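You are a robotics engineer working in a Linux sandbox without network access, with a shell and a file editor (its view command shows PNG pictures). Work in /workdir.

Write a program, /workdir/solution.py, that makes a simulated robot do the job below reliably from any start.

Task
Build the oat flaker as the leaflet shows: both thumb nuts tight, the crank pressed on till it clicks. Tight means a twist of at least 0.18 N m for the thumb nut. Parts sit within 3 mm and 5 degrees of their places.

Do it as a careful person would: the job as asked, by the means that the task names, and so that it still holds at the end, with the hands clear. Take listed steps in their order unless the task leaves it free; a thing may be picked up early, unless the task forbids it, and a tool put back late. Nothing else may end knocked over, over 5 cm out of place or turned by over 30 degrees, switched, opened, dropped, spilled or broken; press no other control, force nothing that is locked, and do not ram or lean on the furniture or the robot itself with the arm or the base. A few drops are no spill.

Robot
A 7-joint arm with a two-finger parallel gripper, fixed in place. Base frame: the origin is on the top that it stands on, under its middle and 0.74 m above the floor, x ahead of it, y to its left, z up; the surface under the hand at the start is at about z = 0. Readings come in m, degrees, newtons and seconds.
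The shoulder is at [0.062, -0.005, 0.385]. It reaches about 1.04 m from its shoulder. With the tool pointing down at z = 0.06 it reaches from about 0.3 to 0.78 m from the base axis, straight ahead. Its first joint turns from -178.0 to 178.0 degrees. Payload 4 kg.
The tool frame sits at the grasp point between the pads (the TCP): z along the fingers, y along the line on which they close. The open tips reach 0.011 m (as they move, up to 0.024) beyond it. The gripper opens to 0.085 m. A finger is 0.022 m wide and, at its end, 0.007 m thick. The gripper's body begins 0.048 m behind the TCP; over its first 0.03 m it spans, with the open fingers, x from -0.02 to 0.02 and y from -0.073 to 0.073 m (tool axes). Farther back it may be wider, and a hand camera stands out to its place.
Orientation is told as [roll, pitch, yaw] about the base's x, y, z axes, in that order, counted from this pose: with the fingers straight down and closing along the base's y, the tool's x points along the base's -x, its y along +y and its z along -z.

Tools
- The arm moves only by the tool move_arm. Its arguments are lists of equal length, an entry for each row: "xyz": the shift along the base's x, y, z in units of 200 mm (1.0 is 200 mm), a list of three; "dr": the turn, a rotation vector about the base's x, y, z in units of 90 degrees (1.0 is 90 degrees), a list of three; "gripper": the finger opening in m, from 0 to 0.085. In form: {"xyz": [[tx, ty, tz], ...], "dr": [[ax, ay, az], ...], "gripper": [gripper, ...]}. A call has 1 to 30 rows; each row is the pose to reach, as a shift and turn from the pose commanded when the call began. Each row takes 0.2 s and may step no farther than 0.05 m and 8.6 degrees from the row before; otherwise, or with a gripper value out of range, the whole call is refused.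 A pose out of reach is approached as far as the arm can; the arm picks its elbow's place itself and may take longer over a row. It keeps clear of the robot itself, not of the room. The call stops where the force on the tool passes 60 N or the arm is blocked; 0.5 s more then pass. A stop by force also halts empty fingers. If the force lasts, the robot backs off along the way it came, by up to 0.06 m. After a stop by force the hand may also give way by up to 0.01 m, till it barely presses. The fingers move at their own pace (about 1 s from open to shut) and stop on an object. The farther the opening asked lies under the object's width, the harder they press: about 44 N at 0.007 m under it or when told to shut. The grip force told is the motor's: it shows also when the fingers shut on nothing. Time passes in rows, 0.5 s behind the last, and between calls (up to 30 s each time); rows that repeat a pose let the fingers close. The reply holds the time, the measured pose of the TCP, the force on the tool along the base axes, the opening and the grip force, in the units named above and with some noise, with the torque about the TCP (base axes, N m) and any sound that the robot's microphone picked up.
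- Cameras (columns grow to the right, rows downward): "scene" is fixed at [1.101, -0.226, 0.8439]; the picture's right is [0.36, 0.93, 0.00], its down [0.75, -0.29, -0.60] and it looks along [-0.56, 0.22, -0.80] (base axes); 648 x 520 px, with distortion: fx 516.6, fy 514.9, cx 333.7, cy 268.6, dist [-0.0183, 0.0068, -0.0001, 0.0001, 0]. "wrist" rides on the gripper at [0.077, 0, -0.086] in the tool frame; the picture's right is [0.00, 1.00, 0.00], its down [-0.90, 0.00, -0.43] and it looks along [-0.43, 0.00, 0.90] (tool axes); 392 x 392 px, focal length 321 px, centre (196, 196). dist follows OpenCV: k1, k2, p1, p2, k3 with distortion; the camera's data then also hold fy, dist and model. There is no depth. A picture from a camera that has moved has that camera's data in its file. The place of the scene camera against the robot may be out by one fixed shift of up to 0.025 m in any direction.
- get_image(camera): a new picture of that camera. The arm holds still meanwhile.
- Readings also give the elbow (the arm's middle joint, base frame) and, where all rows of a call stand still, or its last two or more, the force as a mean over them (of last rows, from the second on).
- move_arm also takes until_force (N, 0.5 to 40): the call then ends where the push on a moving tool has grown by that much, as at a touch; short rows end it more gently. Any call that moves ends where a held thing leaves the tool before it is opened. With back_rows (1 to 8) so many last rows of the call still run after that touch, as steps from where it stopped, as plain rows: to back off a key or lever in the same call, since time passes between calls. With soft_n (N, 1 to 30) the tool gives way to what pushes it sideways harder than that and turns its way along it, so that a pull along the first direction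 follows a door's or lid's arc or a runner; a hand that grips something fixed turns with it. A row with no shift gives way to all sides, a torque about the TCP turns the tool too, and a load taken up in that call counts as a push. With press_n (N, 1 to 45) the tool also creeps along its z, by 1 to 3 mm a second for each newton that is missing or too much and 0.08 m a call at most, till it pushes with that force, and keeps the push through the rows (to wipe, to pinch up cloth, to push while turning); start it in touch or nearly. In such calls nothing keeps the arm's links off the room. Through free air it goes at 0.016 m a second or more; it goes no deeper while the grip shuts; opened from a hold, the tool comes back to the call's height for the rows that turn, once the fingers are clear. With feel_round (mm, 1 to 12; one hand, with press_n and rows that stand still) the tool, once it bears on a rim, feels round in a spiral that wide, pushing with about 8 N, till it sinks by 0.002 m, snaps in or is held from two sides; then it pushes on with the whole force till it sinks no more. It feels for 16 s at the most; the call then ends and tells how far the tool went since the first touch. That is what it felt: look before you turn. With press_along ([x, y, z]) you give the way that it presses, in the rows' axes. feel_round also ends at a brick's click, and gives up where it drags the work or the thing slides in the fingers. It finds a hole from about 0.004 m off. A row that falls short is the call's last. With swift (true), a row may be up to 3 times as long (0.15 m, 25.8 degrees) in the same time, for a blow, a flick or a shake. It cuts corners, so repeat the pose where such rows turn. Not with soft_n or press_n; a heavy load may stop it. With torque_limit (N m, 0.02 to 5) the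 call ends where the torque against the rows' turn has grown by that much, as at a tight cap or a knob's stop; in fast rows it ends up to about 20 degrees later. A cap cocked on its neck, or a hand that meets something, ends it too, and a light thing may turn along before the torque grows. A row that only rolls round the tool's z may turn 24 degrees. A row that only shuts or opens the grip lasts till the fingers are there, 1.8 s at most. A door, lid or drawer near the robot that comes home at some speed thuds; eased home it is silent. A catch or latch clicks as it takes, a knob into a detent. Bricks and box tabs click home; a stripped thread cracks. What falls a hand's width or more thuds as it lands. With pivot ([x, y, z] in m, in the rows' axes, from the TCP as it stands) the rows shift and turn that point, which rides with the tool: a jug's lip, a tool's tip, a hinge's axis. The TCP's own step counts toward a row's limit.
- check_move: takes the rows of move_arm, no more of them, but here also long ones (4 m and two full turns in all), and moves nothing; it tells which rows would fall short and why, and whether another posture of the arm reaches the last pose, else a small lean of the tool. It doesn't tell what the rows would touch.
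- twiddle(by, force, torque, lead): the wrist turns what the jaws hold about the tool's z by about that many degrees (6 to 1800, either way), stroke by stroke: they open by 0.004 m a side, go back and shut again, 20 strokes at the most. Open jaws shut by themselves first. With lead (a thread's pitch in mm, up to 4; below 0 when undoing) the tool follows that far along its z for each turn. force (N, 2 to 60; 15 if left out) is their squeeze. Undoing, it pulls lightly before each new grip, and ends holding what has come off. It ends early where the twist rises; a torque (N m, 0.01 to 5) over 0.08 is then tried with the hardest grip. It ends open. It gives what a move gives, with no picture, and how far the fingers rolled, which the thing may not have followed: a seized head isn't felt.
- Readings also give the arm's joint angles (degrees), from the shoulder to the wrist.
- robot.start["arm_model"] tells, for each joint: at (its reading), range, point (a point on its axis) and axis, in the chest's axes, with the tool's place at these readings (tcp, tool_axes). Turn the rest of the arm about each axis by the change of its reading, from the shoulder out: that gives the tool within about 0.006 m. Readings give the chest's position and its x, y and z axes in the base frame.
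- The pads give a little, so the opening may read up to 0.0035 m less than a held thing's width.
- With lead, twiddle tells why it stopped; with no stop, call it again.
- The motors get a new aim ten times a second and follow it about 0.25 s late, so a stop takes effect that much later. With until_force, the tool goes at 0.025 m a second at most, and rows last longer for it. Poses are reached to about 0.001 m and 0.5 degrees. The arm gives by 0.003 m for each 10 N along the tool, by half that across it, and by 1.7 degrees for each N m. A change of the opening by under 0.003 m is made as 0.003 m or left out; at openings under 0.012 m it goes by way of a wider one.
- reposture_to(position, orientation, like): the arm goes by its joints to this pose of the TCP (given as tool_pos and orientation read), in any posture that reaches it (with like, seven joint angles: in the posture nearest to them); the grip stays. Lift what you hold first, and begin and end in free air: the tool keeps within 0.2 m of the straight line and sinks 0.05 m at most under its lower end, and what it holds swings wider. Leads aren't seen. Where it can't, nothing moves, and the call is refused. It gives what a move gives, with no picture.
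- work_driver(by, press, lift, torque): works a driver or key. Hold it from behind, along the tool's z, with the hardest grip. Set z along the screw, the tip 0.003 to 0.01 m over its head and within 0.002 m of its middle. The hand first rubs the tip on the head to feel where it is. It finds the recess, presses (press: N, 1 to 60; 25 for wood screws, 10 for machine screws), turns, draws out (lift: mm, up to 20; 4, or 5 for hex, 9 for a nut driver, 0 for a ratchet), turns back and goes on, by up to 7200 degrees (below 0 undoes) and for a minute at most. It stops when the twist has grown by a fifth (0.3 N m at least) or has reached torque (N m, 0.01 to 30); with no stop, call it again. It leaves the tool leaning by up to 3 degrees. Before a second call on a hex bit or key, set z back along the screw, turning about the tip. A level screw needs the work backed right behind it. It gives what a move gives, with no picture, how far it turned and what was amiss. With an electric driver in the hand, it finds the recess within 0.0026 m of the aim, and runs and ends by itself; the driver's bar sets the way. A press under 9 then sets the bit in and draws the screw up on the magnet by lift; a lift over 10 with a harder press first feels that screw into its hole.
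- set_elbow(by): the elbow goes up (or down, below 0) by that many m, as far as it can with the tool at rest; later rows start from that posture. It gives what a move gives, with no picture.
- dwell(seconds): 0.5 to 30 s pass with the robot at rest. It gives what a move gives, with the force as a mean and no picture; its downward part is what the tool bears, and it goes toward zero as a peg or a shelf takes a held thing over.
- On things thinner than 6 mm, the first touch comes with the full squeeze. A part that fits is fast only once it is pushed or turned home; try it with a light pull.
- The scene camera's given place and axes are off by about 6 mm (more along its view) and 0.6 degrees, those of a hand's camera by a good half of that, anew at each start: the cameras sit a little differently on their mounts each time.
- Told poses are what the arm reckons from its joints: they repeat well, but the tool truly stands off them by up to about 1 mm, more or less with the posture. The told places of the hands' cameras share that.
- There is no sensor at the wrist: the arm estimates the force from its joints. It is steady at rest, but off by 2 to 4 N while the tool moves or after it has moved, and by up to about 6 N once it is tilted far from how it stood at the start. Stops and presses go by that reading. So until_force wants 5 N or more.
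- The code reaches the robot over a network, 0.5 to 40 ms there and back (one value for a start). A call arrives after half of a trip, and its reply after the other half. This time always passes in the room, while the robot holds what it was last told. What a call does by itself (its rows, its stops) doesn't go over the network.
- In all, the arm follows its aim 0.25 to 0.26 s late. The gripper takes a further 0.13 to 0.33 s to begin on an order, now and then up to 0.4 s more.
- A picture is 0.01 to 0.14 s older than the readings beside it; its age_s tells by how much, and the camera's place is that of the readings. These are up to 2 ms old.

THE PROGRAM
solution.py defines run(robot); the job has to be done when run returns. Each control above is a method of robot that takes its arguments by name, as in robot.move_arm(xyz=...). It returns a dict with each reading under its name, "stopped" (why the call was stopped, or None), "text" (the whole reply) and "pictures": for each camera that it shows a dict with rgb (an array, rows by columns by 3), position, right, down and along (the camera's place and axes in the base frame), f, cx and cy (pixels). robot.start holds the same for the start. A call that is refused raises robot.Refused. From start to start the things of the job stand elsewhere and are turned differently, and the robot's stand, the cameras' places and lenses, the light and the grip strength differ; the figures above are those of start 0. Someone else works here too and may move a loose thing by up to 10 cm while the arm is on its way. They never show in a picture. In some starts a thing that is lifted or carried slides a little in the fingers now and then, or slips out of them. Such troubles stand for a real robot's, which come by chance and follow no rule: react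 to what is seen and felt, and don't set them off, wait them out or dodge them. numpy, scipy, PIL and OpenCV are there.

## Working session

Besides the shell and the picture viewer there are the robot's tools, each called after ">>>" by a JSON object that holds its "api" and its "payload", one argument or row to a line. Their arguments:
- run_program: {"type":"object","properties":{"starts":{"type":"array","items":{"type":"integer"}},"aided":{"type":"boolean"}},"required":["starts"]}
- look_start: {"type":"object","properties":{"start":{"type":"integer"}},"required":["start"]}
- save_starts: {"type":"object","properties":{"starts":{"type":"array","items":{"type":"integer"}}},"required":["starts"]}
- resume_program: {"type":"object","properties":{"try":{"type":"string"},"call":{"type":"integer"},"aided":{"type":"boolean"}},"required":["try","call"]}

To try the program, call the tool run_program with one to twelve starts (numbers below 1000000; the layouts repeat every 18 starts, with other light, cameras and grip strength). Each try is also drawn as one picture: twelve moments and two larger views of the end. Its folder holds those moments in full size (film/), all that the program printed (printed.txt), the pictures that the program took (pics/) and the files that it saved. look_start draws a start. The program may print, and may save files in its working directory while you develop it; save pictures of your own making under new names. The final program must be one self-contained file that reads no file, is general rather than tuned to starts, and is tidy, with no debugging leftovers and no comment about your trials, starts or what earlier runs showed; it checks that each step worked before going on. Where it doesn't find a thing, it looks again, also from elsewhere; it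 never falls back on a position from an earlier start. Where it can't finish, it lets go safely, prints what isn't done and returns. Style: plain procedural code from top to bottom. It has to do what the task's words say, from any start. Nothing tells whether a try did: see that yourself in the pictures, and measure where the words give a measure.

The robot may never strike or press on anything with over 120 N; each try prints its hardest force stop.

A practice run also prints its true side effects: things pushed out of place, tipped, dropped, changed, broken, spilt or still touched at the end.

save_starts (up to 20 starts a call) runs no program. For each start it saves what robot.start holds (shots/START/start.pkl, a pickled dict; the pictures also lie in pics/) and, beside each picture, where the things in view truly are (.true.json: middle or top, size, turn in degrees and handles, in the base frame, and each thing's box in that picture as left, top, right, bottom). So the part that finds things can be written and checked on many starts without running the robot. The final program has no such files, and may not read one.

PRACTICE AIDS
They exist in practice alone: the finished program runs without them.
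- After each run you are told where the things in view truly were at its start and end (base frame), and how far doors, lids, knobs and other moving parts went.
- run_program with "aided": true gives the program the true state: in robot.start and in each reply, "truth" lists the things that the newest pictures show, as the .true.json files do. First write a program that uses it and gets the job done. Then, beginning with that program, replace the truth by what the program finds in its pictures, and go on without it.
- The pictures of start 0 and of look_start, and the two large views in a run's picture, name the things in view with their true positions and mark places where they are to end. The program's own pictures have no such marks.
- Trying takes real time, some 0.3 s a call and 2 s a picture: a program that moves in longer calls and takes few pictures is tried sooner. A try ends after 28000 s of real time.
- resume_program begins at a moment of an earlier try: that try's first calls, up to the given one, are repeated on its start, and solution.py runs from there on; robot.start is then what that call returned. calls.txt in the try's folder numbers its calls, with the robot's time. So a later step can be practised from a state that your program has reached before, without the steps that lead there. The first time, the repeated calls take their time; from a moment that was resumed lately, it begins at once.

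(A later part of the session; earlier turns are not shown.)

```bash
cd /workdir && sed -n 118,150p src/20_parts.py; cat src/40_camera* src/50_fit*
```

```text
    return np.vstack([points[first]] + [s["corners"] for s in solids if len(s["corners"]) <= 16])


def clearance(points, skip=(), limit=0.03):
    """The least distance of the points from the known things, up to the limit."""
    points = points.reshape(-1, 3)
    low, high = points.min(0) - limit, points.max(0) + limit
    least = limit
    for name, thing in WORLD.items():
        if name in skip:
            continue
        shape = MODELS[thing["kind"]]
        corners = apply(thing["T"], shape["corners"])
        a, b = corners.min(0), corners.max(0)
        if (a > high).any() or (b < low).any():
            continue
        near = points[((points > a - least) & (points < b + least)).all(1)]
        if len(near):
            least = min(least, distance(shape, apply(inverse(thing["T"]), near)).min())
        if least < 0:
            break
    return least


# ---------------------------------------------------------------- the hand (mm, tool frame)

HAND_SHAPES = {}


def tip_reach(opening):
    """How far the finger tips stand out beyond the tool's centre."""
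    return np.sqrt(0.0571 ** 2 - (opening / 2 - 0.005) ** 2) - 0.0323



# ---------------------------------------------------------------- pictures

def camera_pose(picture):
    axes = np.c_[picture["right"], picture["down"], picture["along"]]
    return pose(picture["position"], Rotation.from_matrix(axes).as_matrix())


def view_of(picture):
    rgb = cv2.GaussianBlur(picture["rgb"].astype(np.float32), (0, 0), 0.6)
    return {"told": camera_pose(picture), "rgb": rgb, "f": picture["f"],
            "centre": np.array([picture["cx"], picture["cy"]]) - 0.5, "size": np.array(rgb.shape[1::-1])}


def ramp(value, zero, one):
    return np.clip((value - zero) / (one - zero), 0, 1)


def board_places(view):
    """Where on the board's plane each pixel's ray ends, in the board's own frame."""
    eye = inverse(WORLD["board"]["T"]) @ eye_of(view)
    uv = np.stack(np.meshgrid(*map(np.arange, view["size"])), -1)
    rays = np.dstack([(uv - view["centre"]) / view["f"], np.ones(uv.shape[:2])]) @ eye[:3, :3].T
    return eye[:2, 3] + rays[..., :2] * (eye[2, 3] - BOARD_TOP) / np.maximum(-rays[..., 2:], 0.05)


def board_tones(view, tones):
    """The board's own colour round each pixel of a view: it tells the light that falls there."""
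    grid = np.mgrid[-0.4:0.4:81j, -0.1:0.1:21j, BOARD_TOP:BOARD_TOP:1j].reshape(3, -1).T
    grid = apply(WORLD["board"]["T"], grid)
    uv = pixels(view, grid)
    found = sample(tones, uv[None])[0]
    tint = found[:, :2] - found[:, 1:]
    good = in_picture(view, uv) & ~covered(view, grid, ("board",))
    known = STATE.setdefault("board tones", [])
    usual = np.median(known or (found[good] if good.any() else tones.reshape(-1, 3)), axis=0)
    good &= np.abs(tint - (usual[:2] - usual[1:])).max(1) < 0.13
    if good.sum() < 15:
        return usual
    known.append(np.median(found[good], axis=0))
    good &= found[:, 1] > known[-1][1] - 0.7
    cells = np.pad(np.where(good[:, None], found, np.nan).reshape(81, 21, 3), ((5, 5), (5, 5), (0, 0)), constant_values=np.nan)
    windows = np.lib.stride_tricks.sliding_window_view(cells, (11, 11), (0, 1)).reshape(81, 21, 3, -1)
    local = np.nanmedian(np.concatenate([windows, np.tile(known[-1][:, None], (81, 21, 1, 12))], axis=3), axis=3)
    return sample(local.astype(np.float32), np.clip((board_places(view) + (0.4, 0.1)) / 0.01, 0, (80, 20))[..., ::-1])


def sort_colours(view):
    """How well each pixel suits each colour, judged against the board's blue; one map below the other."""
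    tones = np.log(view["rgb"] + 10)
    red, light, blue = (tones - board_tones(view, tones)).transpose(2, 0, 1)
    orange, yellow, warm = red - light, light - blue, red - blue
    green = ramp(yellow - orange, 0.07, 0.2) * ramp(orange, 0.16, 0.08)
    woody = ramp(orange - 0.1 * yellow, 0.28, 0.34)
    grey = ramp(warm, 0.44, 0.34) * (1 - green)
    glare = ramp(view["rgb"][..., 0], 232, 246) * ramp(warm, 0.27, 0.35)
    ripple = cv2.morphologyEx(np.float32(light), cv2.MORPH_GRADIENT, np.ones((3, 3)))
    fluted = ramp(cv2.medianBlur(cv2.erode(cv2.blur(ripple, (3, 3)), np.ones((5, 5))), 5), 0.035, 0.07)
    maps = {"wood": woody * ramp(orange, 0.85, 0.7),
            "brass": (1 - woody) * ramp(orange, 0.1, 0.2)
            * np.maximum(glare, ramp(warm, 0.33, 0.43) * ramp(light + warm, 0.42, 0.68)),
            "green": green,
            "red": ramp(orange, 0.68, 0.9),
            "white": grey * ramp(warm, 0.1, 0.19) * ramp(light, -0.6, -0.25),
            "steel": grey * ramp(warm + 0.1 * np.clip(light, 0, 0.3) + 0.06 * fluted, 0.035, 0.095) * ramp(light, -0.9, -0.5),
            "black": ramp(warm, 0.52, 0.38) * (1 - green) * ramp(light - 2 * np.clip(warm, -0.05, 0.1), -0.55, -0.85),
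            "board": ramp(warm, 0.16, 0.06) * (1 - green) * ramp(light, -1.2, -0.8)}
    view["colours"] = np.vstack([maps[name] for name in COLOURS]).astype(np.float32)
    view["on board"] = np.float32((np.abs(board_places(view)) < (0.422, 0.114)).all(-1))


def snap():
    """A wrist picture, with where the tool stood for it."""
    view = view_of(STATE["robot"].get_image(camera="wrist")["pictures"]["wrist"])
    view.update(tool=view["told"] @ inverse(STATE["told mount"]), opening=width(), holding=())
    if STATE["held"]:
        view["holding"] = ((MODELS[STATE["held"]["kind"]], view["tool"] @ STATE["held"]["grip"]),)
    sort_colours(view)
    return view


def eye_of(view):
    return view["tool"] @ STATE["mount"] if "tool" in view else view["told"]


def project(view, points):
    """Pixels of points that are given in the camera's frame."""
    return points[..., :2] / np.maximum(points[..., 2:], 1e-3) * view["f"] + view["centre"]


def pixels(view, points):
    return project(view, apply(inverse(eye_of(view)), points))


def sample(image, uv, method=cv2.INTER_LINEAR):
    uv = np.clip(uv, -1e4, 1e4).astype(np.float32)
    return cv2.remap(image, uv[..., 0], uv[..., 1], method)


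def in_picture(view, uv, border=3):
    return ((uv > border) & (uv < view["size"] - 1 - border)).all(-1)


def board_in_scene(view):
    """The board's rough pose: the rectangle that is bluest against its surroundings, seen from above."""
    cell = 0.005
    xs = np.arange(-1.1, 1.1, cell)
    grid = np.stack(list(np.meshgrid(xs, xs)) + [np.full((len(xs), len(xs)), BOARD_TOP)], -1)
    uv = pixels(view, grid)
    rgb = sample(view["rgb"], uv) + 8
    seen = in_picture(view, uv).astype(np.float32)
    blue = np.clip(np.log(rgb[..., 2] / rgb[..., 0]), -0.5, 0.25) * seen
    best = (-np.inf, None)
    for yaw in range(0, 180, 2):
        warp = cv2.getRotationMatrix2D((len(xs) / 2, len(xs) / 2), yaw, 1)
        sums = [[cv2.boxFilter(cv2.warpAffine(a, warp, a.shape), -1, size, normalize=False, borderType=cv2.BORDER_CONSTANT)
                 for size in ((173, 49), (187, 63))] for a in (blue, seen)]
        (inner, outer), (inner_seen, outer_seen) = sums
        score = (inner / (inner_seen + 800) - (outer - inner) / (outer_seen - inner_seen + 300)) * np.sqrt(inner_seen + 1)
        row, column = np.unravel_index(score.argmax(), score.shape)
        if score[row, column] > best[0]:
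            at = cv2.invertAffineTransform(warp) @ (column, row, 1) * cell + xs[0]
            best = (score[row, column], pose((*at, 0), spin(Z, yaw)))
    return best[1]


def hidden(points, eye, skip=()):
    """Which of the points the known things hide from an eye."""
    result = np.zeros(len(points), bool)
    for name, thing in WORLD.items():
        if name not in skip and thing["kind"] not in ("table", "rest", "cradle", "room", "unknown"):
            back = inverse(thing["T"])
            swell = -0.7 * MM if thing["kind"] == "board" else 0.4 * MM
            result |= blocked(MODELS[thing["kind"]], apply(back, points), apply(back, eye), swell)
    return result


def viewpoints(target, reach, slant, apart, skip):
    """Tool poses from which the camera sees a target at a distance and slant, the handiest first.

    Directions within 35 degrees of those in `apart` count as less good."""
    leans = [np.eye(3)] + [spin(heading(a), tilt) for tilt in (15, 28, 42) for a in range(0, 360, 45)]
    turns = np.array([lean @ spin(Z, yaw) @ TOOL_DOWN for lean in leans for yaw in range(0, 360, 20)])
    ray = STATE["mount"][:3, :3] @ unit([0, -0.1, 1])
    tools = np.tile(np.eye(4), (len(turns), 1, 1))
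    tools[:, :3, :3] = turns
    tools[:, :3, 3] = target - turns @ (STATE["mount"][:3, 3] + reach * ray)
    rays = turns @ ray
    q, ok = postures(tools)
    cost = (np.abs(np.degrees(np.arccos(-rays[:, 2])) - slant) / 15) ** 2 + 0.7 * np.abs(q - joints()).max(1)
    for other in apart:
        cost += 4 * np.maximum(0, 1 - np.degrees(np.arccos(np.clip(rays @ unit(other), -1, 1))) / 35)
    spots = target + 0.02 * np.array([ORIGIN, X, -X, Y, -Y])
    found = []
    for i in np.flatnonzero(ok)[np.argsort(cost[ok])]:
        if len(found) >= 3 and cost[i] > sorted(c for c, _ in found)[2]:
            break
        if clearance(carried(tools[i], width()), limit=0.02) > 0.015 and links_clear(q[i]):
            found.append((cost[i] + 8 * hidden(spots, apply(tools[i], STATE["mount"][:3, 3]), skip).mean(), i))
    return [tools[i] for _, i in sorted(found)[:3]]


def look(target, reach, slant, earlier=(), skip=()):
    """A picture of a target, from another side than the earlier views. None if no place serves."""
    apart, stops = [target - eye_of(view)[:3, 3] for view in earlier], STATE["stops"]
    for scale in (1, 1.25, 1.6):
        for T in viewpoints(target, reach * scale, slant, apart, skip):
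            if travel(T):
                return snap()
            if STATE["stops"] > stops:
                return None
    return None


# ---------------------------------------------------------------- fitting outlines

EDGE_LOSS = 0.1  # pixels by which blur draws a contour in


def covered(view, points, skip=()):
    """Which points are out of sight behind the known things, the fingers or what they hold."""
    eye = eye_of(view)[:3, 3]
    result = hidden(points, eye, skip)
    for shape, T in ((hand_shape(view["opening"])["model"], view["tool"]),) + view["holding"]:
        if id(shape) not in skip:
            result |= blocked(shape, apply(inverse(T), points), apply(inverse(T), eye), 1.2 * MM)
    return result


def outline(shape, T, view, skip):
    """The indices of a model's edge samples that a view shows, and which lie on its contour."""
    eye = apply(inverse(T), eye_of(view)[:3, 3])
    first, second = [((eye - shape["point"]) * shape[side]).sum(1) > 0 for side in ("first", "second")]
    index = np.flatnonzero(np.where(shape["crease"], first | second, first != second))
    index = index[in_picture(view, pixels(view, apply(T, shape["point"][index])), 5)]
    index = index[~blocked(shape, shape["point"][index], eye, -0.3 * MM)]
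    index = index[~covered(view, apply(T, shape["point"][index]), skip)]
    return index, ((first != second) | shape["rim"])[index]


def edge_offsets(shape, T, view, seen, reach):
    """How far (pixels) the picture's edges lie off a model's, with weights and derivatives.

    The derivatives are by the thing's pose and by the camera's mount."""
    index, contour = seen
    eye = eye_of(view)
    points = apply(inverse(eye) @ T, shape["point"][index])
    uv = project(view, points)
    if reach > 2:
        reach = round(reach * np.clip(0.33 / points[:, 2].mean(), 1, 2))
    along = project(view, apply(inverse(eye) @ T, shape["point"][index] + MM * shape["tangent"][index])) - uv
    length = np.linalg.norm(along, axis=1) * points[:, 2] / (view["f"] * MM)
    along = unit(along)
    across = np.c_[-along[:, 1], along[:, 0]]
    outward = shape["point"][index] + MM * (shape["first"][index] + shape["second"][index])
    across[((project(view, apply(inverse(eye) @ T, outward)) - uv) * across).sum(1) < 0] *= -1
    steps = np.arange(-2 * reach - 1, 2 * reach + 1.1, 0.5)
    rows = uv[:, None] + steps[:, None] * across[:, None]
    profile = sum(sample(view["rgb"], rows + k * along[:, None], cv2.INTER_CUBIC) for k in (-1, 0, 1)).clip(0) / 3 + 10
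    usual = profile.mean(1, keepdims=True)
    profile = 16 * np.sqrt(profile) if reach > 1.5 else 5.7 * np.sqrt(usual) * (profile / usual) ** 1.4
    slope = np.linalg.norm(profile[:, 2:] - profile[:, :-2], axis=2)
    left, middle, right = slope[:, :-2], slope[:, 1:-1], slope[:, 2:]
    peaks = (middle > left) * (middle >= right) * middle * np.exp(-0.5 * (steps[2:-2] / reach) ** 2)
    suits = np.ones_like(peaks)
    if reach > 1.5:
        rows = np.clip(rows[:, 2:-2], 3, view["size"] - 4) + shape["colour"][index, None, None] * (0, view["size"][1])
        inner, outer = [sample(view["colours"], rows + side * across[:, None]) for side in (-2.5, 2.5)]
        suits = 0.1 + np.clip(inner - outer, 0, 0.9) * (contour & ~shape["rim"][index])[:, None]
    best = np.arange(len(index)), (peaks * suits).argmax(1)
    bend = np.minimum(left[best] - 2 * middle[best] + right[best], -1e-6)
    offset = steps[2:-2][best[1]] + np.clip(0.25 * (left[best] - right[best]) / bend, -0.5, 0.5)
    offset += EDGE_LOSS * (contour & ~shape["rim"][index])
    worth = np.where(contour, 1, 0.3) * np.minimum(length, 1)
    strength = (peaks[best] > 0) * middle[best] ** 2 / (middle[best] ** 2 + 10 ** 2)
    weight = worth * strength * suits[best] / (1 + (offset / (0.6 * reach)) ** 2) ** 2
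    local = np.c_[across, -(across * points[:, :2]).sum(1) / points[:, 2]] * view["f"] / points[:, 2:]
    world = local @ eye[:3, :3].T
    return {"offset": offset, "weight": weight, "total": worth.sum(),
            "met": worth @ (ramp(np.abs(offset), 1.5, 0.6) * ramp(middle[best], 2, 7) * (peaks[best] > 0)),
            "by pose": np.c_[np.cross(shape["point"][index] @ T[:3, :3].T, world), world],
            "by mount": -np.c_[np.cross(points, local), local]}


def trust(turns, shifts, axes=np.eye(3), lever=ORIGIN):
    """The weight of a guess that is good to so many degrees about, and mm along, the given axes.

    The shifts are those of the point at `lever` from the thing's origin."""
    spread = np.r_[np.radians(np.broadcast_to(turns, 3)), np.broadcast_to(shifts, 3) * MM]
    both = np.kron(np.eye(2), axes)
    both[:3, 3:] = np.cross(np.eye(3), lever) @ axes
    return both @ np.diag(spread ** -2.0) @ both.T


def adjust(things, views, reaches, calibrate=False):
    """Moves things (kind, T, prior, skip), and the camera's mount if asked, until the edges agree.

    Each view may stand a little off its told place. Notes the share of each contour that was met."""
    slack = np.zeros((len(views), 3))
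    guesses = [thing["T"] for thing in things]
    first = 6 + slack.size
    for count, reach in enumerate(reaches):
        H = np.diag(np.r_[np.zeros(6), np.full(slack.size, (0.6 * MM) ** -2), np.zeros(6 * len(things))])
        H[:6, :6] = trust(1, 5) if calibrate else trust(1e-5, 1e-5)
        b = -H.diagonal() * np.r_[np.zeros(6), slack.ravel(), np.zeros(6 * len(things))]
        for k, thing in enumerate(things):
            shape, own = MODELS[thing["kind"]], slice(first + 6 * k, first + 6 * k + 6)
            H[own, own], b[own] = thing["prior"], thing["prior"] @ difference(guesses[k], thing["T"])
            if count % 3 == 0:
                thing["seen"] = [outline(shape, thing["T"], view, thing["skip"]) for view in views]
            met = total = 0
            for j, (view, seen) in enumerate(zip(views, thing["seen"])):
                if len(seen[0]):
                    e = edge_offsets(shape, shifted(thing["T"], slack[j]), view, seen, reach)
                    J = np.c_[e["by mount"], e["by pose"][:, 3:], e["by pose"]]
                    columns = np.r_[0:6, 6 + 3 * j:9 + 3 * j, own]
                    H[np.ix_(columns, columns)] += (J.T * e["weight"]) @ J
                    b[columns] += (J.T * e["weight"]) @ e["offset"]
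                    met, total = met + e["met"], total + e["total"]
            thing["met"] = met / (total + 3)
        step = np.linalg.solve(H, b)
        slack += step[6:first].reshape(-1, 3)
        if calibrate:
            STATE["mount"] = STATE["mount"] @ nudged(pose(), step[:6])
        for thing, own in zip(things, step[first:].reshape(-1, 6)):
            thing["T"] = nudged(thing["T"], own)


def colouring(kind, T, views, skip):
    """How far the faces of a model that the views show have its main colour, from 0 to 1."""
    shape = MODELS[kind]
    main = shape["patches"][2] == COLOURS.index(MAIN_COLOUR.get(kind, "board" if kind == "board" else "white"))
    points, areas, colours = [rows[main] for rows in shape["patches"]]
    good = total = 0
    for view in views:
        eye = apply(inverse(T), eye_of(view)[:3, 3])
        uv = pixels(view, apply(T, points))
        size = (unit(eye - points) * unit(areas)).sum(1).clip(0) * in_picture(view, uv)
        size *= ~blocked(shape, points, eye, -0.3 * MM) & ~covered(view, apply(T, points), skip)
        good += size @ sample(view["colours"], (uv + colours[:, None] * (0, view["size"][1]))[None])[0]
        total += size.sum()
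    return good / (total + 1)


def fit(kind, T, views, skip=(), prior=trust(10, 10), reaches=(6, 4, 3, 2, 2, 1.5, 1.5, 1, 1)):
    """Fits a model to the views: its pose, and how well edges and colours agree, from 0 to 1."""
    thing = {"kind": kind, "T": T, "prior": prior, "skip": skip}
    adjust([thing], views, reaches)
    return thing["T"], thing["met"] * min(1, 0.2 + 2 * colouring(kind, thing["T"], views, skip))


def calibrate(views, names):
    """Finds how the camera truly sits on the hand, together with the poses of the named things."""
    things = [dict(WORLD[name], prior=LEVEL if name == "board" else trust(5, 8), skip=(name,)) for name in names]
    adjust(things, views, (8, 6, 5, 4, 3, 2, 2, 1.5, 1.5, 1.5, 1, 1, 1), calibrate=True)
    for name, thing in zip(names, things):
        WORLD[name]["T"] = thing["T"]
```

```bash
cd /workdir && cat src/60_search* src/80_watching*
```

```text
# ---------------------------------------------------------------- finding things

# The directions of a part that may point down when it lies at rest; the usual one comes first.
UNDERSIDES = {"frame": [-Z], "scoop": [-Z, X, -X, Z], "bearing": [-Z, X, Z, Y], "keeper": [-Z, X, Y],
              "idle roller": [-Z], "drive roller": [-Z], "bridge": [-Z], "nut": [-Z, X, Z],
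              "hopper": [-Z, unit([1, 0, -0.45]), Z], "lid": [-Z, unit([0.7, 0, 0.7])], "crank": [-Y, Y]}
MAIN_COLOUR = {"frame": "wood", "hopper": "green", "scoop": "green", "crank": "red", "drive roller": "brass",
               "bridge": "wood", "lid": "wood", "nut": "brass", "keeper": "black", "bearing": "white",
               "idle roller": "steel"}
RANDOM = np.random.default_rng(0)


def evidence(view, colour, skip):
    """The colour maps from -1 (against) to 1 (for), and 0 where something else is known to be."""
    free = np.zeros(view["size"][::-1], np.uint8)
    free[2:-2, 2:-2] = 1
    known = [(MODELS[thing["kind"]], thing["T"]) for name, thing in WORLD.items()
             if thing["kind"] in MAIN_COLOUR and name not in skip]
    for shape, T in known + [(hand_shape(view["opening"])["model"], view["tool"]), *view["holding"]]:
        for s in shape["solids"] * (id(shape) not in skip):
            corners = apply(inverse(eye_of(view)) @ T, s["corners"])
            if corners[:, 2].max() > 0.02:
                corners[:, 2] = corners[:, 2].clip(0.02)
                cv2.fillConvexPoly(free, cv2.convexHull(np.round(project(view, corners)).astype(np.int32)), 0)
    maps = view["colours"].reshape(len(COLOURS), *free.shape)
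    stands_out = 0.62 * view["on board"] * (1 - maps[COLOURS.index("board")])
    maps = (2 * np.maximum(maps, np.maximum(maps[COLOURS.index(colour)], stands_out)) - 1) * cv2.erode(free, np.ones((3, 3)))
    return cv2.GaussianBlur(maps.reshape(view["colours"].shape), (0, 0), 1)


def silhouette_scores(shape, turns, middles, views, maps):
    """For many poses: how far the evidence is for a model within its silhouette and against it just outside."""
    points, areas, colours = shape["patches"]
    grow = 1 + 0.008 / np.ptp(shape["corners"], axis=0)
    points = np.float32(np.vstack([points - shape["middle"], (points - shape["middle"]) * grow]))
    areas, colours = np.float32(np.vstack([areas, areas * grow.prod() / grow])), np.tile(colours, 2)
    signs, shares = [np.repeat(pair, len(points) // 2) for pair in ((1.7, -0.7), (0.3, 0.7))]
    scores, totals = np.zeros((2, len(turns)))
    for view, image in zip(views, maps):
        back = inverse(eye_of(view))
        R = np.float32((back[:3, :3] @ turns).transpose(0, 2, 1))
        at = points @ R + np.float32(apply(back, middles))[:, None]
        size = np.maximum(0, -np.einsum("nij,nij->ni", areas @ R, at)) / at[..., 2].clip(0.05)
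        uv = np.clip(project(view, at), 0, view["size"] - 1) + colours[:, None] * (0, view["size"][1])
        said = sample(image, uv)
        scores += (size * said) @ signs
        totals += (size * (0.15 + 0.85 * np.abs(said))) @ shares
    return scores / (totals + 1e-9)


def floor_gaps(shape, turns, middles, count=150):
    """For many poses: how far a part is above the board, or above the table where the board isn't."""
    points = np.vstack([p[::1 + len(p) // count] for p in (shape["point"], shape["corners"])]) - shape["middle"]
    points = apply(inverse(WORLD["board"]["T"]), points @ turns.transpose(0, 2, 1) + middles[:, None])
    inside = 0.02 - np.linalg.norm(np.maximum(np.abs(points[..., :2]) - (0.41, 0.1), 0), axis=-1)
    return (points[..., 2] - BOARD_TOP * ramp(inside, 0, 2 * MM)).min(1)


def settled(shape, T):
    """The pose that a part would sink into from this one, by tilting alone."""
    R, middle, step = T[:3, :3], apply(T, shape["middle"]), 5
    axes = np.array([ORIGIN] + [heading(a) for a in range(0, 360, 15)])
    for _ in range(40):
        turns = Rotation.from_rotvec(axes * step, degrees=True).as_matrix() @ R
        gaps = floor_gaps(shape, turns, np.tile(middle, (len(axes), 1)), 600)
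        R, step = turns[gaps.argmax()], step if gaps.max() > gaps[0] + 0.002 * MM else step / 2
        if step < 0.1:
            break
    return pose(middle - gaps.max() * Z - R @ shape["middle"], R)


def search(kind, underside, centre, spread, views, maps, lean, lift, count=200):
    """The pose near a centre whose silhouette suits best, with that side down and leaning about so much.

    The part is kept `lift` above the floor, or at any height if that is None."""
    shape = MODELS[kind]
    level = Rotation.from_matrix(aligning(underside, -Z))
    turns = Rotation.from_rotvec(np.linspace(0, 360, count)[:, None] * Z, degrees=True) * level
    middles, wobble = np.tile(centre, (count, 1)), np.array([lean, lean, 14.0])
    for step in range(12 if lean else 8):
        changed = ((np.arange(count) >= 10) | (step == 0))[:, None]
        turns = Rotation.from_rotvec(RANDOM.normal(size=(count, 3)) * wobble * changed, degrees=True) * turns
        middles = middles + RANDOM.normal(size=(count, 3)) * spread * changed
        if lift is not None:
            middles[:, 2] += lift - floor_gaps(shape, turns.as_matrix(), middles)
        scores = silhouette_scores(shape, turns.as_matrix(), middles, views, maps)
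        best = np.argsort(-scores)[np.arange(count) % 20]
        turns, middles, spread, wobble = turns[best], middles[best], (0.77 if lean else 0.68) * spread, 0.8 * wobble
    R = turns[0].as_matrix()
    return pose(middles[0] - R @ shape["middle"], R), scores[best[0]]


def views_of(point, views):
    """The last few of the views that have the point in them."""
    return [view for view in views if in_picture(view, pixels(view, point), 0)][-5:]


def twins(kind, T):
    """A pose, and those that give nearly the same silhouette."""
    middle = pose(MODELS[kind]["middle"])
    changes = {"frame": [turn(Z, a) for a in (90, 180, 270)], "drive roller": [turn(Z, 180)], "scoop": [turn(Z, 180)],
               "bearing": [middle @ turn(Y, 180) @ inverse(middle)], "nut": [middle @ turn(Y, 180) @ inverse(middle)]}
    return [T] + [T @ change for change in changes.get(kind, ())]


def judge(name, kind, T, views, maps, prior, bonus):
    """Fits a guess and rates it by its edges and its silhouette; likely ways of lying count more."""
    shape = MODELS[kind]
    T, edges = fit(kind, T, views, (name,), prior)
    turns, middles = T[None, :3, :3], apply(T, shape["middle"])[None]
    quality = max(edges - 0.2, (edges + silhouette_scores(shape, turns, middles, views, maps)[0]) / 2)
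    movable = [other for other in WORLD if other == name or other not in ("leaflet", "stand", "frame")]
    quality -= 0.4 * ramp(clearance(apply(T, shape["skin"]), movable, MM), -5 * MM, -10 * MM)
    usual = angle(T[:3, :3] @ UNDERSIDES[kind][0], -Z) < 45 or (kind == "keeper" and T[2, 2] < -0.7)
    sunk = ramp(floor_gaps(shape, turns, middles)[0], -2 * MM, -6 * MM)
    astray = ramp(off_board(middles[0]), 0.05, 0.1)
    return {"T": T, "quality": quality, "score": quality + bonus + 0.04 * usual - 0.1 * sunk - 0.15 * astray}


NOTHING = {"T": None, "quality": 0, "score": 0}


def recognise(name, centre, views, spread=0.01, anywhere=False):
    """Tries each way that a part may lie near a point, and gives the best."""
    kind, views = KINDS[name], views_of(centre, views)
    if len(views) < 2:
        return NOTHING
    maps = [evidence(view, MAIN_COLOUR[kind], (name,)) for view in views]
    lifts = (8 * MM, 0) if kind == "bridge" else (0,)
    ways = [(side, 0, lift) for side in UNDERSIDES[kind] for lift in lifts]
    if anywhere or kind == "frame" or abs(off_board(centre)) < MODELS[kind]["radius"] + 2 * spread:
        ways += [(side, 2 if kind == "frame" else 14, None if anywhere else 0) for side in UNDERSIDES[kind]]
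    results = [search(kind, side, centre, spread, views, maps, lean, lift) for side, lean, lift in ways]
    enough = max(0.15, max(score for _, score in results) - 0.2)
    judged = []
    if name in WORLD and np.linalg.norm(middle_of(name) - centre) < 0.015:
        T = WORLD[name]["T"]
        upright = np.abs(T[2, :3]).max() > 0.999 or "roller" in kind
        results.append((T, 1))
        ways.append((Z, 0 if upright else 1, 0))
    for (found, score), (side, lean, _) in zip(results, ways):
        for T in twins(kind, found) if score > enough else ():
            if lean or kind == "frame" or np.abs(side).max() < 1:
                judged.append(judge(name, kind, T, views, maps, trust(8, 6), 0.1 * (kind == "frame")))
            else:
                judged.append(judge(name, kind, T, views, maps, trust((0.2, 0.2, 10), (10, 10, 0.3)), 0.1))
            if lean and kind != "frame":
                T = settled(MODELS[kind], judged[-1]["T"])
                if gap(T, judged[-1]["T"])[1] < 50:
                    judged.append(judge(name, kind, T, views, maps, trust((0.4, 0.4, 10), (10, 10, 0.4)), 0.08))
    return max(judged + [NOTHING], key=lambda result: result["score"])


def edges_explained(shape, poses, views, skip):
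    """For each of the poses: which share of the pictures' edges, where any of them shows the model, lies on its outline."""
    shares = np.zeros(len(poses))
    for view in views:
        tone, region = 16 * np.sqrt(view["rgb"] + 10), np.zeros(view["size"][::-1], np.uint8)
        for T in poses:
            cv2.fillConvexPoly(region, cv2.convexHull(np.round(pixels(view, apply(T, shape["corners"]))).astype(np.int32)), 1)
        slope = np.linalg.norm(np.dstack([cv2.Sobel(tone, -1, 1, 0), cv2.Sobel(tone, -1, 0, 1)]), axis=2) / 4
        edges = ramp(slope, 5, 20) * cv2.dilate(region, np.ones((3, 3)))
        for k, T in enumerate(poses):
            index, drawn = outline(shape, T, view, skip)[0], np.ones(4 * view["size"][::-1], np.uint8)
            ends = shape["point"][index, None] + shape["tangent"][index, None] * [[-1.1 * MM], [1.1 * MM]]
            cv2.polylines(drawn, list(np.round(4 * pixels(view, apply(T, ends))).astype(np.int32)), False, 0)
            near = ramp(cv2.distanceTransform(drawn, cv2.DIST_L2, 3)[::4, ::4] / 4, 2.5, 1)
            shares[k] += (edges * near).sum() / (edges.sum() + 1) / len(views)
    return shares


def which_way_round(name, T, views):
    """A nut or a bearing bar looks much the same when turned over: the better of the two ways, and by how much it is."""
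    kind, shape = KINDS[name], MODELS[KINDS[name]]
    on_edge = kind == "nut" and abs(T[2, 2]) < 0.9
    changes = list(itertools.product((0, 9, -9), (0, 2, -2, 4, -4), (0, 2.5, -2.5))) if on_edge else [(0, 0, 0)]
    pivot, guesses = pose(shape["middle"]), []
    for twin in twins(kind, T):
        resting = settled(shape, twin)
        flat = abs(resting[2, 2]) < 0.02 or np.abs(resting[2, :3]).max() > 0.999
        guesses.append((twin, trust(4, 4), 0))
        for yaw, along, aside in changes:
            change = pose((along * Z + aside * np.cross(Z, resting[2, :3])) * MM, spin(resting[2, :3], yaw))
            guesses.append((resting @ pivot @ change @ inverse(pivot), trust((0.3, 0.3, 10), (10, 10, 0.3)), 0.12 * flat))
    poses, met = zip(*[fit(kind, guess, views, (name,), prior, (3, 2, 2, 1.5, 1.5, 1, 1)) for guess, prior, _ in guesses])
    merits = edges_explained(shape, poses, views, (name,)) + met + [bonus for _, _, bonus in guesses]
    return poses[merits.argmax()], np.ptp(merits.reshape(2, -1).max(1))


def likely_places(name, kind, views, count):
    """Where on and round the board the views agree that a part's colour is."""
    shape, cell = MODELS[kind], 0.004
    us, vs = np.meshgrid(np.arange(-0.54, 0.54, cell), np.arange(-0.27, 0.27, cell))
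    grid = apply(WORLD["board"]["T"], np.dstack([us, vs, np.full(us.shape, BOARD_TOP + min(shape["radius"] / 2, 0.05) - 0.006)]))
    votes, voters = np.zeros(us.shape), np.full(us.shape, 0.5)
    for view in views:
        image = np.vsplit(evidence(view, MAIN_COLOUR[kind], (name,)), len(COLOURS))[COLOURS.index(MAIN_COLOUR[kind])]
        vote = sample(image, pixels(view, grid))
        votes, voters = votes + vote.clip(0), voters + np.abs(vote)
    size = {"frame": 0.035, "hopper": 0.015, "scoop": 0.018, "bridge": 0.015, "lid": 0.015}.get(kind, 0.007) / cell
    share = votes / voters
    peaks = cv2.GaussianBlur(share, (0, 0), size) - 0.8 * cv2.GaussianBlur(share, (0, 0), 2.5 * size)
    for other in ("leaflet", "stand"):
        if other in WORLD:
            peaks[distance(shape_of(other), apply(inverse(WORLD[other]["T"]), grid.reshape(-1, 3))).reshape(us.shape) < 0] = 0
    places = []
    while len(places) < count and peaks.max() > 0.06:
        places.append(grid.reshape(-1, 3)[peaks.argmax()])
        peaks[np.linalg.norm(grid - places[-1], axis=2) < max(0.03, 0.8 * shape["radius"])] = 0
    return places


def find(name, views):
    """Searches the views for a part; notes it if it is there."""
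    kind, best = KINDS[name], NOTHING
    for place in likely_places(name, kind, views, 6):
        best = max(best, recognise(name, place, views), key=lambda result: result["score"])
        if best["quality"] > 0.78:
            break
    if best["quality"] > 0.45:
        put(name, kind, best["T"])
    return best["quality"]


LEVEL = trust((0.01, 0.01, 5), (50, 50, 0.01))


def find_board(views):
    guesses = [WORLD["board"]["T"] @ pose(X * along) for along in (-0.03, 0, 0.03)]
    fits = [fit("board", T, views, ("board",), LEVEL, (18, 14, 10, 8, 6, 4, 3, 2, 1.5)) for T in guesses]
    put("board", "board", max(fits, key=lambda found: found[1])[0])
    for view in views:
        sort_colours(view)


def find_leaflet(views):
    """The leaflet stands along one side of the board: the side where green drawings show."""
    sheet = np.mgrid[-0.2:0.2:60j, 0.19:0.3:20j, 0:0:1j].reshape(3, -1).T
    sheet[:, 2] = 2 * (sheet[:, 1] - 0.19)
    sides = [WORLD["board"]["T"] @ turn(Z, a) for a in (0, 180)]
    green = np.zeros(2)
    for (k, side), view in itertools.product(enumerate(sides), views):
        uv = pixels(view, apply(side, sheet))
        shown = in_picture(view, uv) & ~covered(view, apply(side, sheet))
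        green[k] += shown @ sample(view["colours"], (uv + (0, COLOURS.index("green") * view["size"][1]))[None])[0]
    fits = [fit("leaflet", sides[green.argmax()] @ pose((along, out, 0)), views, ("leaflet",), LEVEL, (12, 8, 5, 3, 2, 1.5))
            for along in np.arange(-0.12, 0.13, 0.04) for out in (0.165, 0.195, 0.225)]
    put("leaflet", "leaflet", max(fits, key=lambda found: found[1])[0])


# ---------------------------------------------------------------- keeping track of things

SURE = 0.55
SEEMS_NEARER = 1.1 * MM  # by so much a part in the fingers looks nearer to the camera than it is


class Stuck(Exception):
    """The job can't go on."""


def views_round(target, reach, slants, skip=(), earlier=()):
    """Pictures of a target from several sides, after the earlier ones."""
    views = list(earlier)
    for slant in slants:
        view = look(target, reach, slant, views, skip)
        views += [view] if view else []
    return views


def survey(slant, aside=0.03):
    """Pictures all along the board."""
    stops = [(u, aside * (-1) ** k, BOARD_TOP) for k, u in enumerate(np.linspace(-0.42, 0.42, 7))]
    views = []
    for stop in sorted(apply(WORLD["board"]["T"], stops), key=np.linalg.norm):
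        view = look(stop, 0.45, slant, views[-1:])
        views += [view] if view else []
    return views


def take_stock():
    """Finds the board, the leaflet and the parts, and how the camera sits."""
    pictures = STATE["robot"].start["pictures"]
    STATE["told mount"] = STATE["mount"] = inverse(tool()) @ camera_pose(pictures["wrist"])
    put("board", "board", board_in_scene(view_of(pictures["scene"])))
    put("unknown", "unknown", WORLD["board"]["T"])
    put("room", "room", WORLD["board"]["T"])
    move(shifted(tool(), Z * max(0, 0.34 - tool()[2, 3])))
    views = survey(16)
    del WORLD["unknown"]
    find_board(views)
    put("room", "room", WORLD["board"]["T"])
    find_leaflet(views)
    large = ["frame", "hopper", "bridge", "lid"]
    for name in large:
        find(name, views)
    if "frame" not in WORLD and find("frame", survey(28, 0.08)) < 0.45:
        raise Stuck("the frame was not found")
    close = views_round(middle_of("frame"), 0.24, (10, 45, 45, 45), ("frame",))
    calibrate(views + close, [name for name in ["board"] + large if name in WORLD])
    for name in KINDS:
        find(name, views + close if name == "frame" else views)
    calibrate(views + close, [name for name in ["board", *KINDS] if name in WORLD])
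    for name, kind in (("bridge", "rest"), ("idle roller", "cradle"), ("drive roller", "cradle")):
        if name in WORLD:
            along = unit(WORLD[name]["T"][:3, 0] * (1, 1, 0))
            put(f"{name}'s {kind}", kind, pose((*middle_of(name)[:2], BOARD_TOP), np.c_[along, np.cross(Z, along), Z]))


def audit(views):
    """Forgets the loose parts that the views should show but don't."""
    for name in [name for name in KINDS if name in WORLD and name != "frame"]:
        points = apply(WORLD[name]["T"], shape_of(name)["patches"][0])
        showing = [view for view in views
                   if (in_picture(view, pixels(view, points)) & ~covered(view, points, (name,))).mean() > 0.7]
        if showing and colouring(KINDS[name], WORLD[name]["T"], showing, (name,)) < 0.15:
            del WORLD[name]


def inspect(name, anywhere):
    """Finds from close by how a part lies near its noted place, with more pictures while in doubt; gives how well it was seen."""
    kind, views = KINDS[name], []
    for slants in ((20, 40), (55, 30), (45, 60)):
        centre = middle_of(name)
        views = views_round(centre, 0.15 + 1.1 * shape_of(name)["radius"], slants, (name,), views)
        found = recognise(name, centre, views, anywhere=anywhere)
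        for place in likely_places(name, kind, views, 2) if found["quality"] < 0.7 else ():
            found = max(found, recognise(name, place, views), key=lambda result: result["score"])
        if found["quality"] < 0.42:
            break
        T, margin = which_way_round(name, found["T"], views) if kind in ("nut", "bearing") else (found["T"], 1)
        put(name, kind, T)
        if np.linalg.norm(middle_of(name) - centre) > 0.01:
            views = []
        elif margin > (0.25 if kind == "nut" else 0.12) and found["quality"] > SURE:
            break
    return found["quality"]


def locate(name):
    """Makes sure from close by where a part lies, and searches for it if it isn't where it was."""
    last = STATE["lost"].pop(name, None)
    for attempt in range(5):
        if name in WORLD:
            last = middle_of(name)
            if inspect(name, last[2] > 0.06 or attempt > 1) > SURE - 0.03 * attempt:
                return True
            del WORLD[name]
        if attempt == 0 and last is not None:
            views = views_round(last * (1, 1, 0), 0.38, (15, 30, 30))
        else:
            views = survey(12 + 6 * attempt, 0.1 * (-1) ** attempt)
        audit(views)
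        for lost in [name] + [other for other in KINDS if other != name]:
            if lost not in WORLD and lost not in STATE["seated"] and lost != (STATE["held"] or {}).get("name"):
                find(lost, views)
    return False


def spin_lock(kind, T):
    """The weight that keeps a round part from turning about its axis in a fit."""
    turns = (0.1, 1e3, 1e3) if "roller" in kind else (1e3, 1e3, 0.1 if kind in ROUND else 1e3)
    return trust(turns, 1e3, T[:3, :3])


def see_grip(view):
    """Measures how the held part sits between the fingers; gives how well it was seen.

    One picture tells little of depth, so the part keeps its depth in the fingers unless it has clearly slid."""
    held, axes = STATE["held"], view["tool"][:3, :3]
    shape, pads = MODELS[held["kind"]], pose(held["centre"])

    def fitted(slip, pitch, depth):
        guess = view["tool"] @ slip @ held["grip"]
        lever = apply(view["tool"], held["centre"]) - guess[:3, 3]
        prior = trust((0.15, pitch, 0.15), (3, 0.3, depth), axes, lever) + spin_lock(held["kind"], guess)
        return fit(held["kind"], guess, [view], (id(shape),), prior, (4, 3, 2, 2, 1.5, 1.5, 1, 1))

    if outline(shape, view["tool"] @ held["grip"], view, (id(shape),))[1].sum() < 25:
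        return 0.5
    (T, quality), free = fitted(pose(), 0.15, 0.03), fitted(pose(), 6, 3)
    for x, z, pitch in ((0, 0, 9), (0, 0, -9), (0, 5, 0), (5, 0, 0), (-5, 0, 0), (0, -4, 0), (0, 9, 0),
                        (0, 0, 20), (0, 0, -20), (0, 0, 35), (0, 0, -35)):
        if max(quality, free[1]) > 0.72:
            break
        other = fitted(pose(np.array((x, 0, z)) * MM) @ pads @ turn(Y, pitch) @ inverse(pads), 6, 3)
        if other[1] > max(quality, free[1], 0.55) + 0.08:
            free = other
    slid = shifted(free[0], axes @ unit((held["centre"] - STATE["mount"][:3, 3]) * (1, 0, 1)) * SEEMS_NEARER)
    off, turned = gap(slid @ inverse(held["grip"]) @ pads, T @ inverse(held["grip"]) @ pads)
    if max(off, np.radians(turned) * shape["radius"]) > 2.5 * MM and free[1] > quality + 0.04:
        T = slid
    quality = max(quality, free[1])
    if quality > 0.4:
        held["grip"] = inverse(view["tool"]) @ T
        view["holding"] = ((shape, T),)
    return quality


def see_frame(views):
    """Measures the frame's pose anew; False if it isn't near where it was. It keeps its height and tilt unless it has rocked."""
    before = WORLD["frame"]["T"]
    T, quality = fit("frame", before, views, ("frame",), trust(1, 3))
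    if angle(T[:3, 2], before[:3, 2]) < {1: 1.5, 2: 0.9}.get(len(views), 0):
        steady = nudged(before, difference(T, before) * (0, 0, 1, 1, 1, 0))
        T, quality = fit("frame", steady, views, ("frame",), trust((0.005, 0.005, 2), (3, 3, 0.01)), (3, 2, 1.5, 1, 1))
    if quality > 0.45:
        put("frame", "frame", T)
    return quality > 0.45


def locate_frame():
    if not see_frame(views_round(middle_of("frame"), 0.26, (25, 45), ("frame",))):
        if not locate("frame"):
            raise Stuck("the frame is lost")
        measure_frame()


def measure_frame():
    return see_frame(views_round(middle_of("frame"), 0.24, (10, 45, 45, 45), ("frame",)))
```

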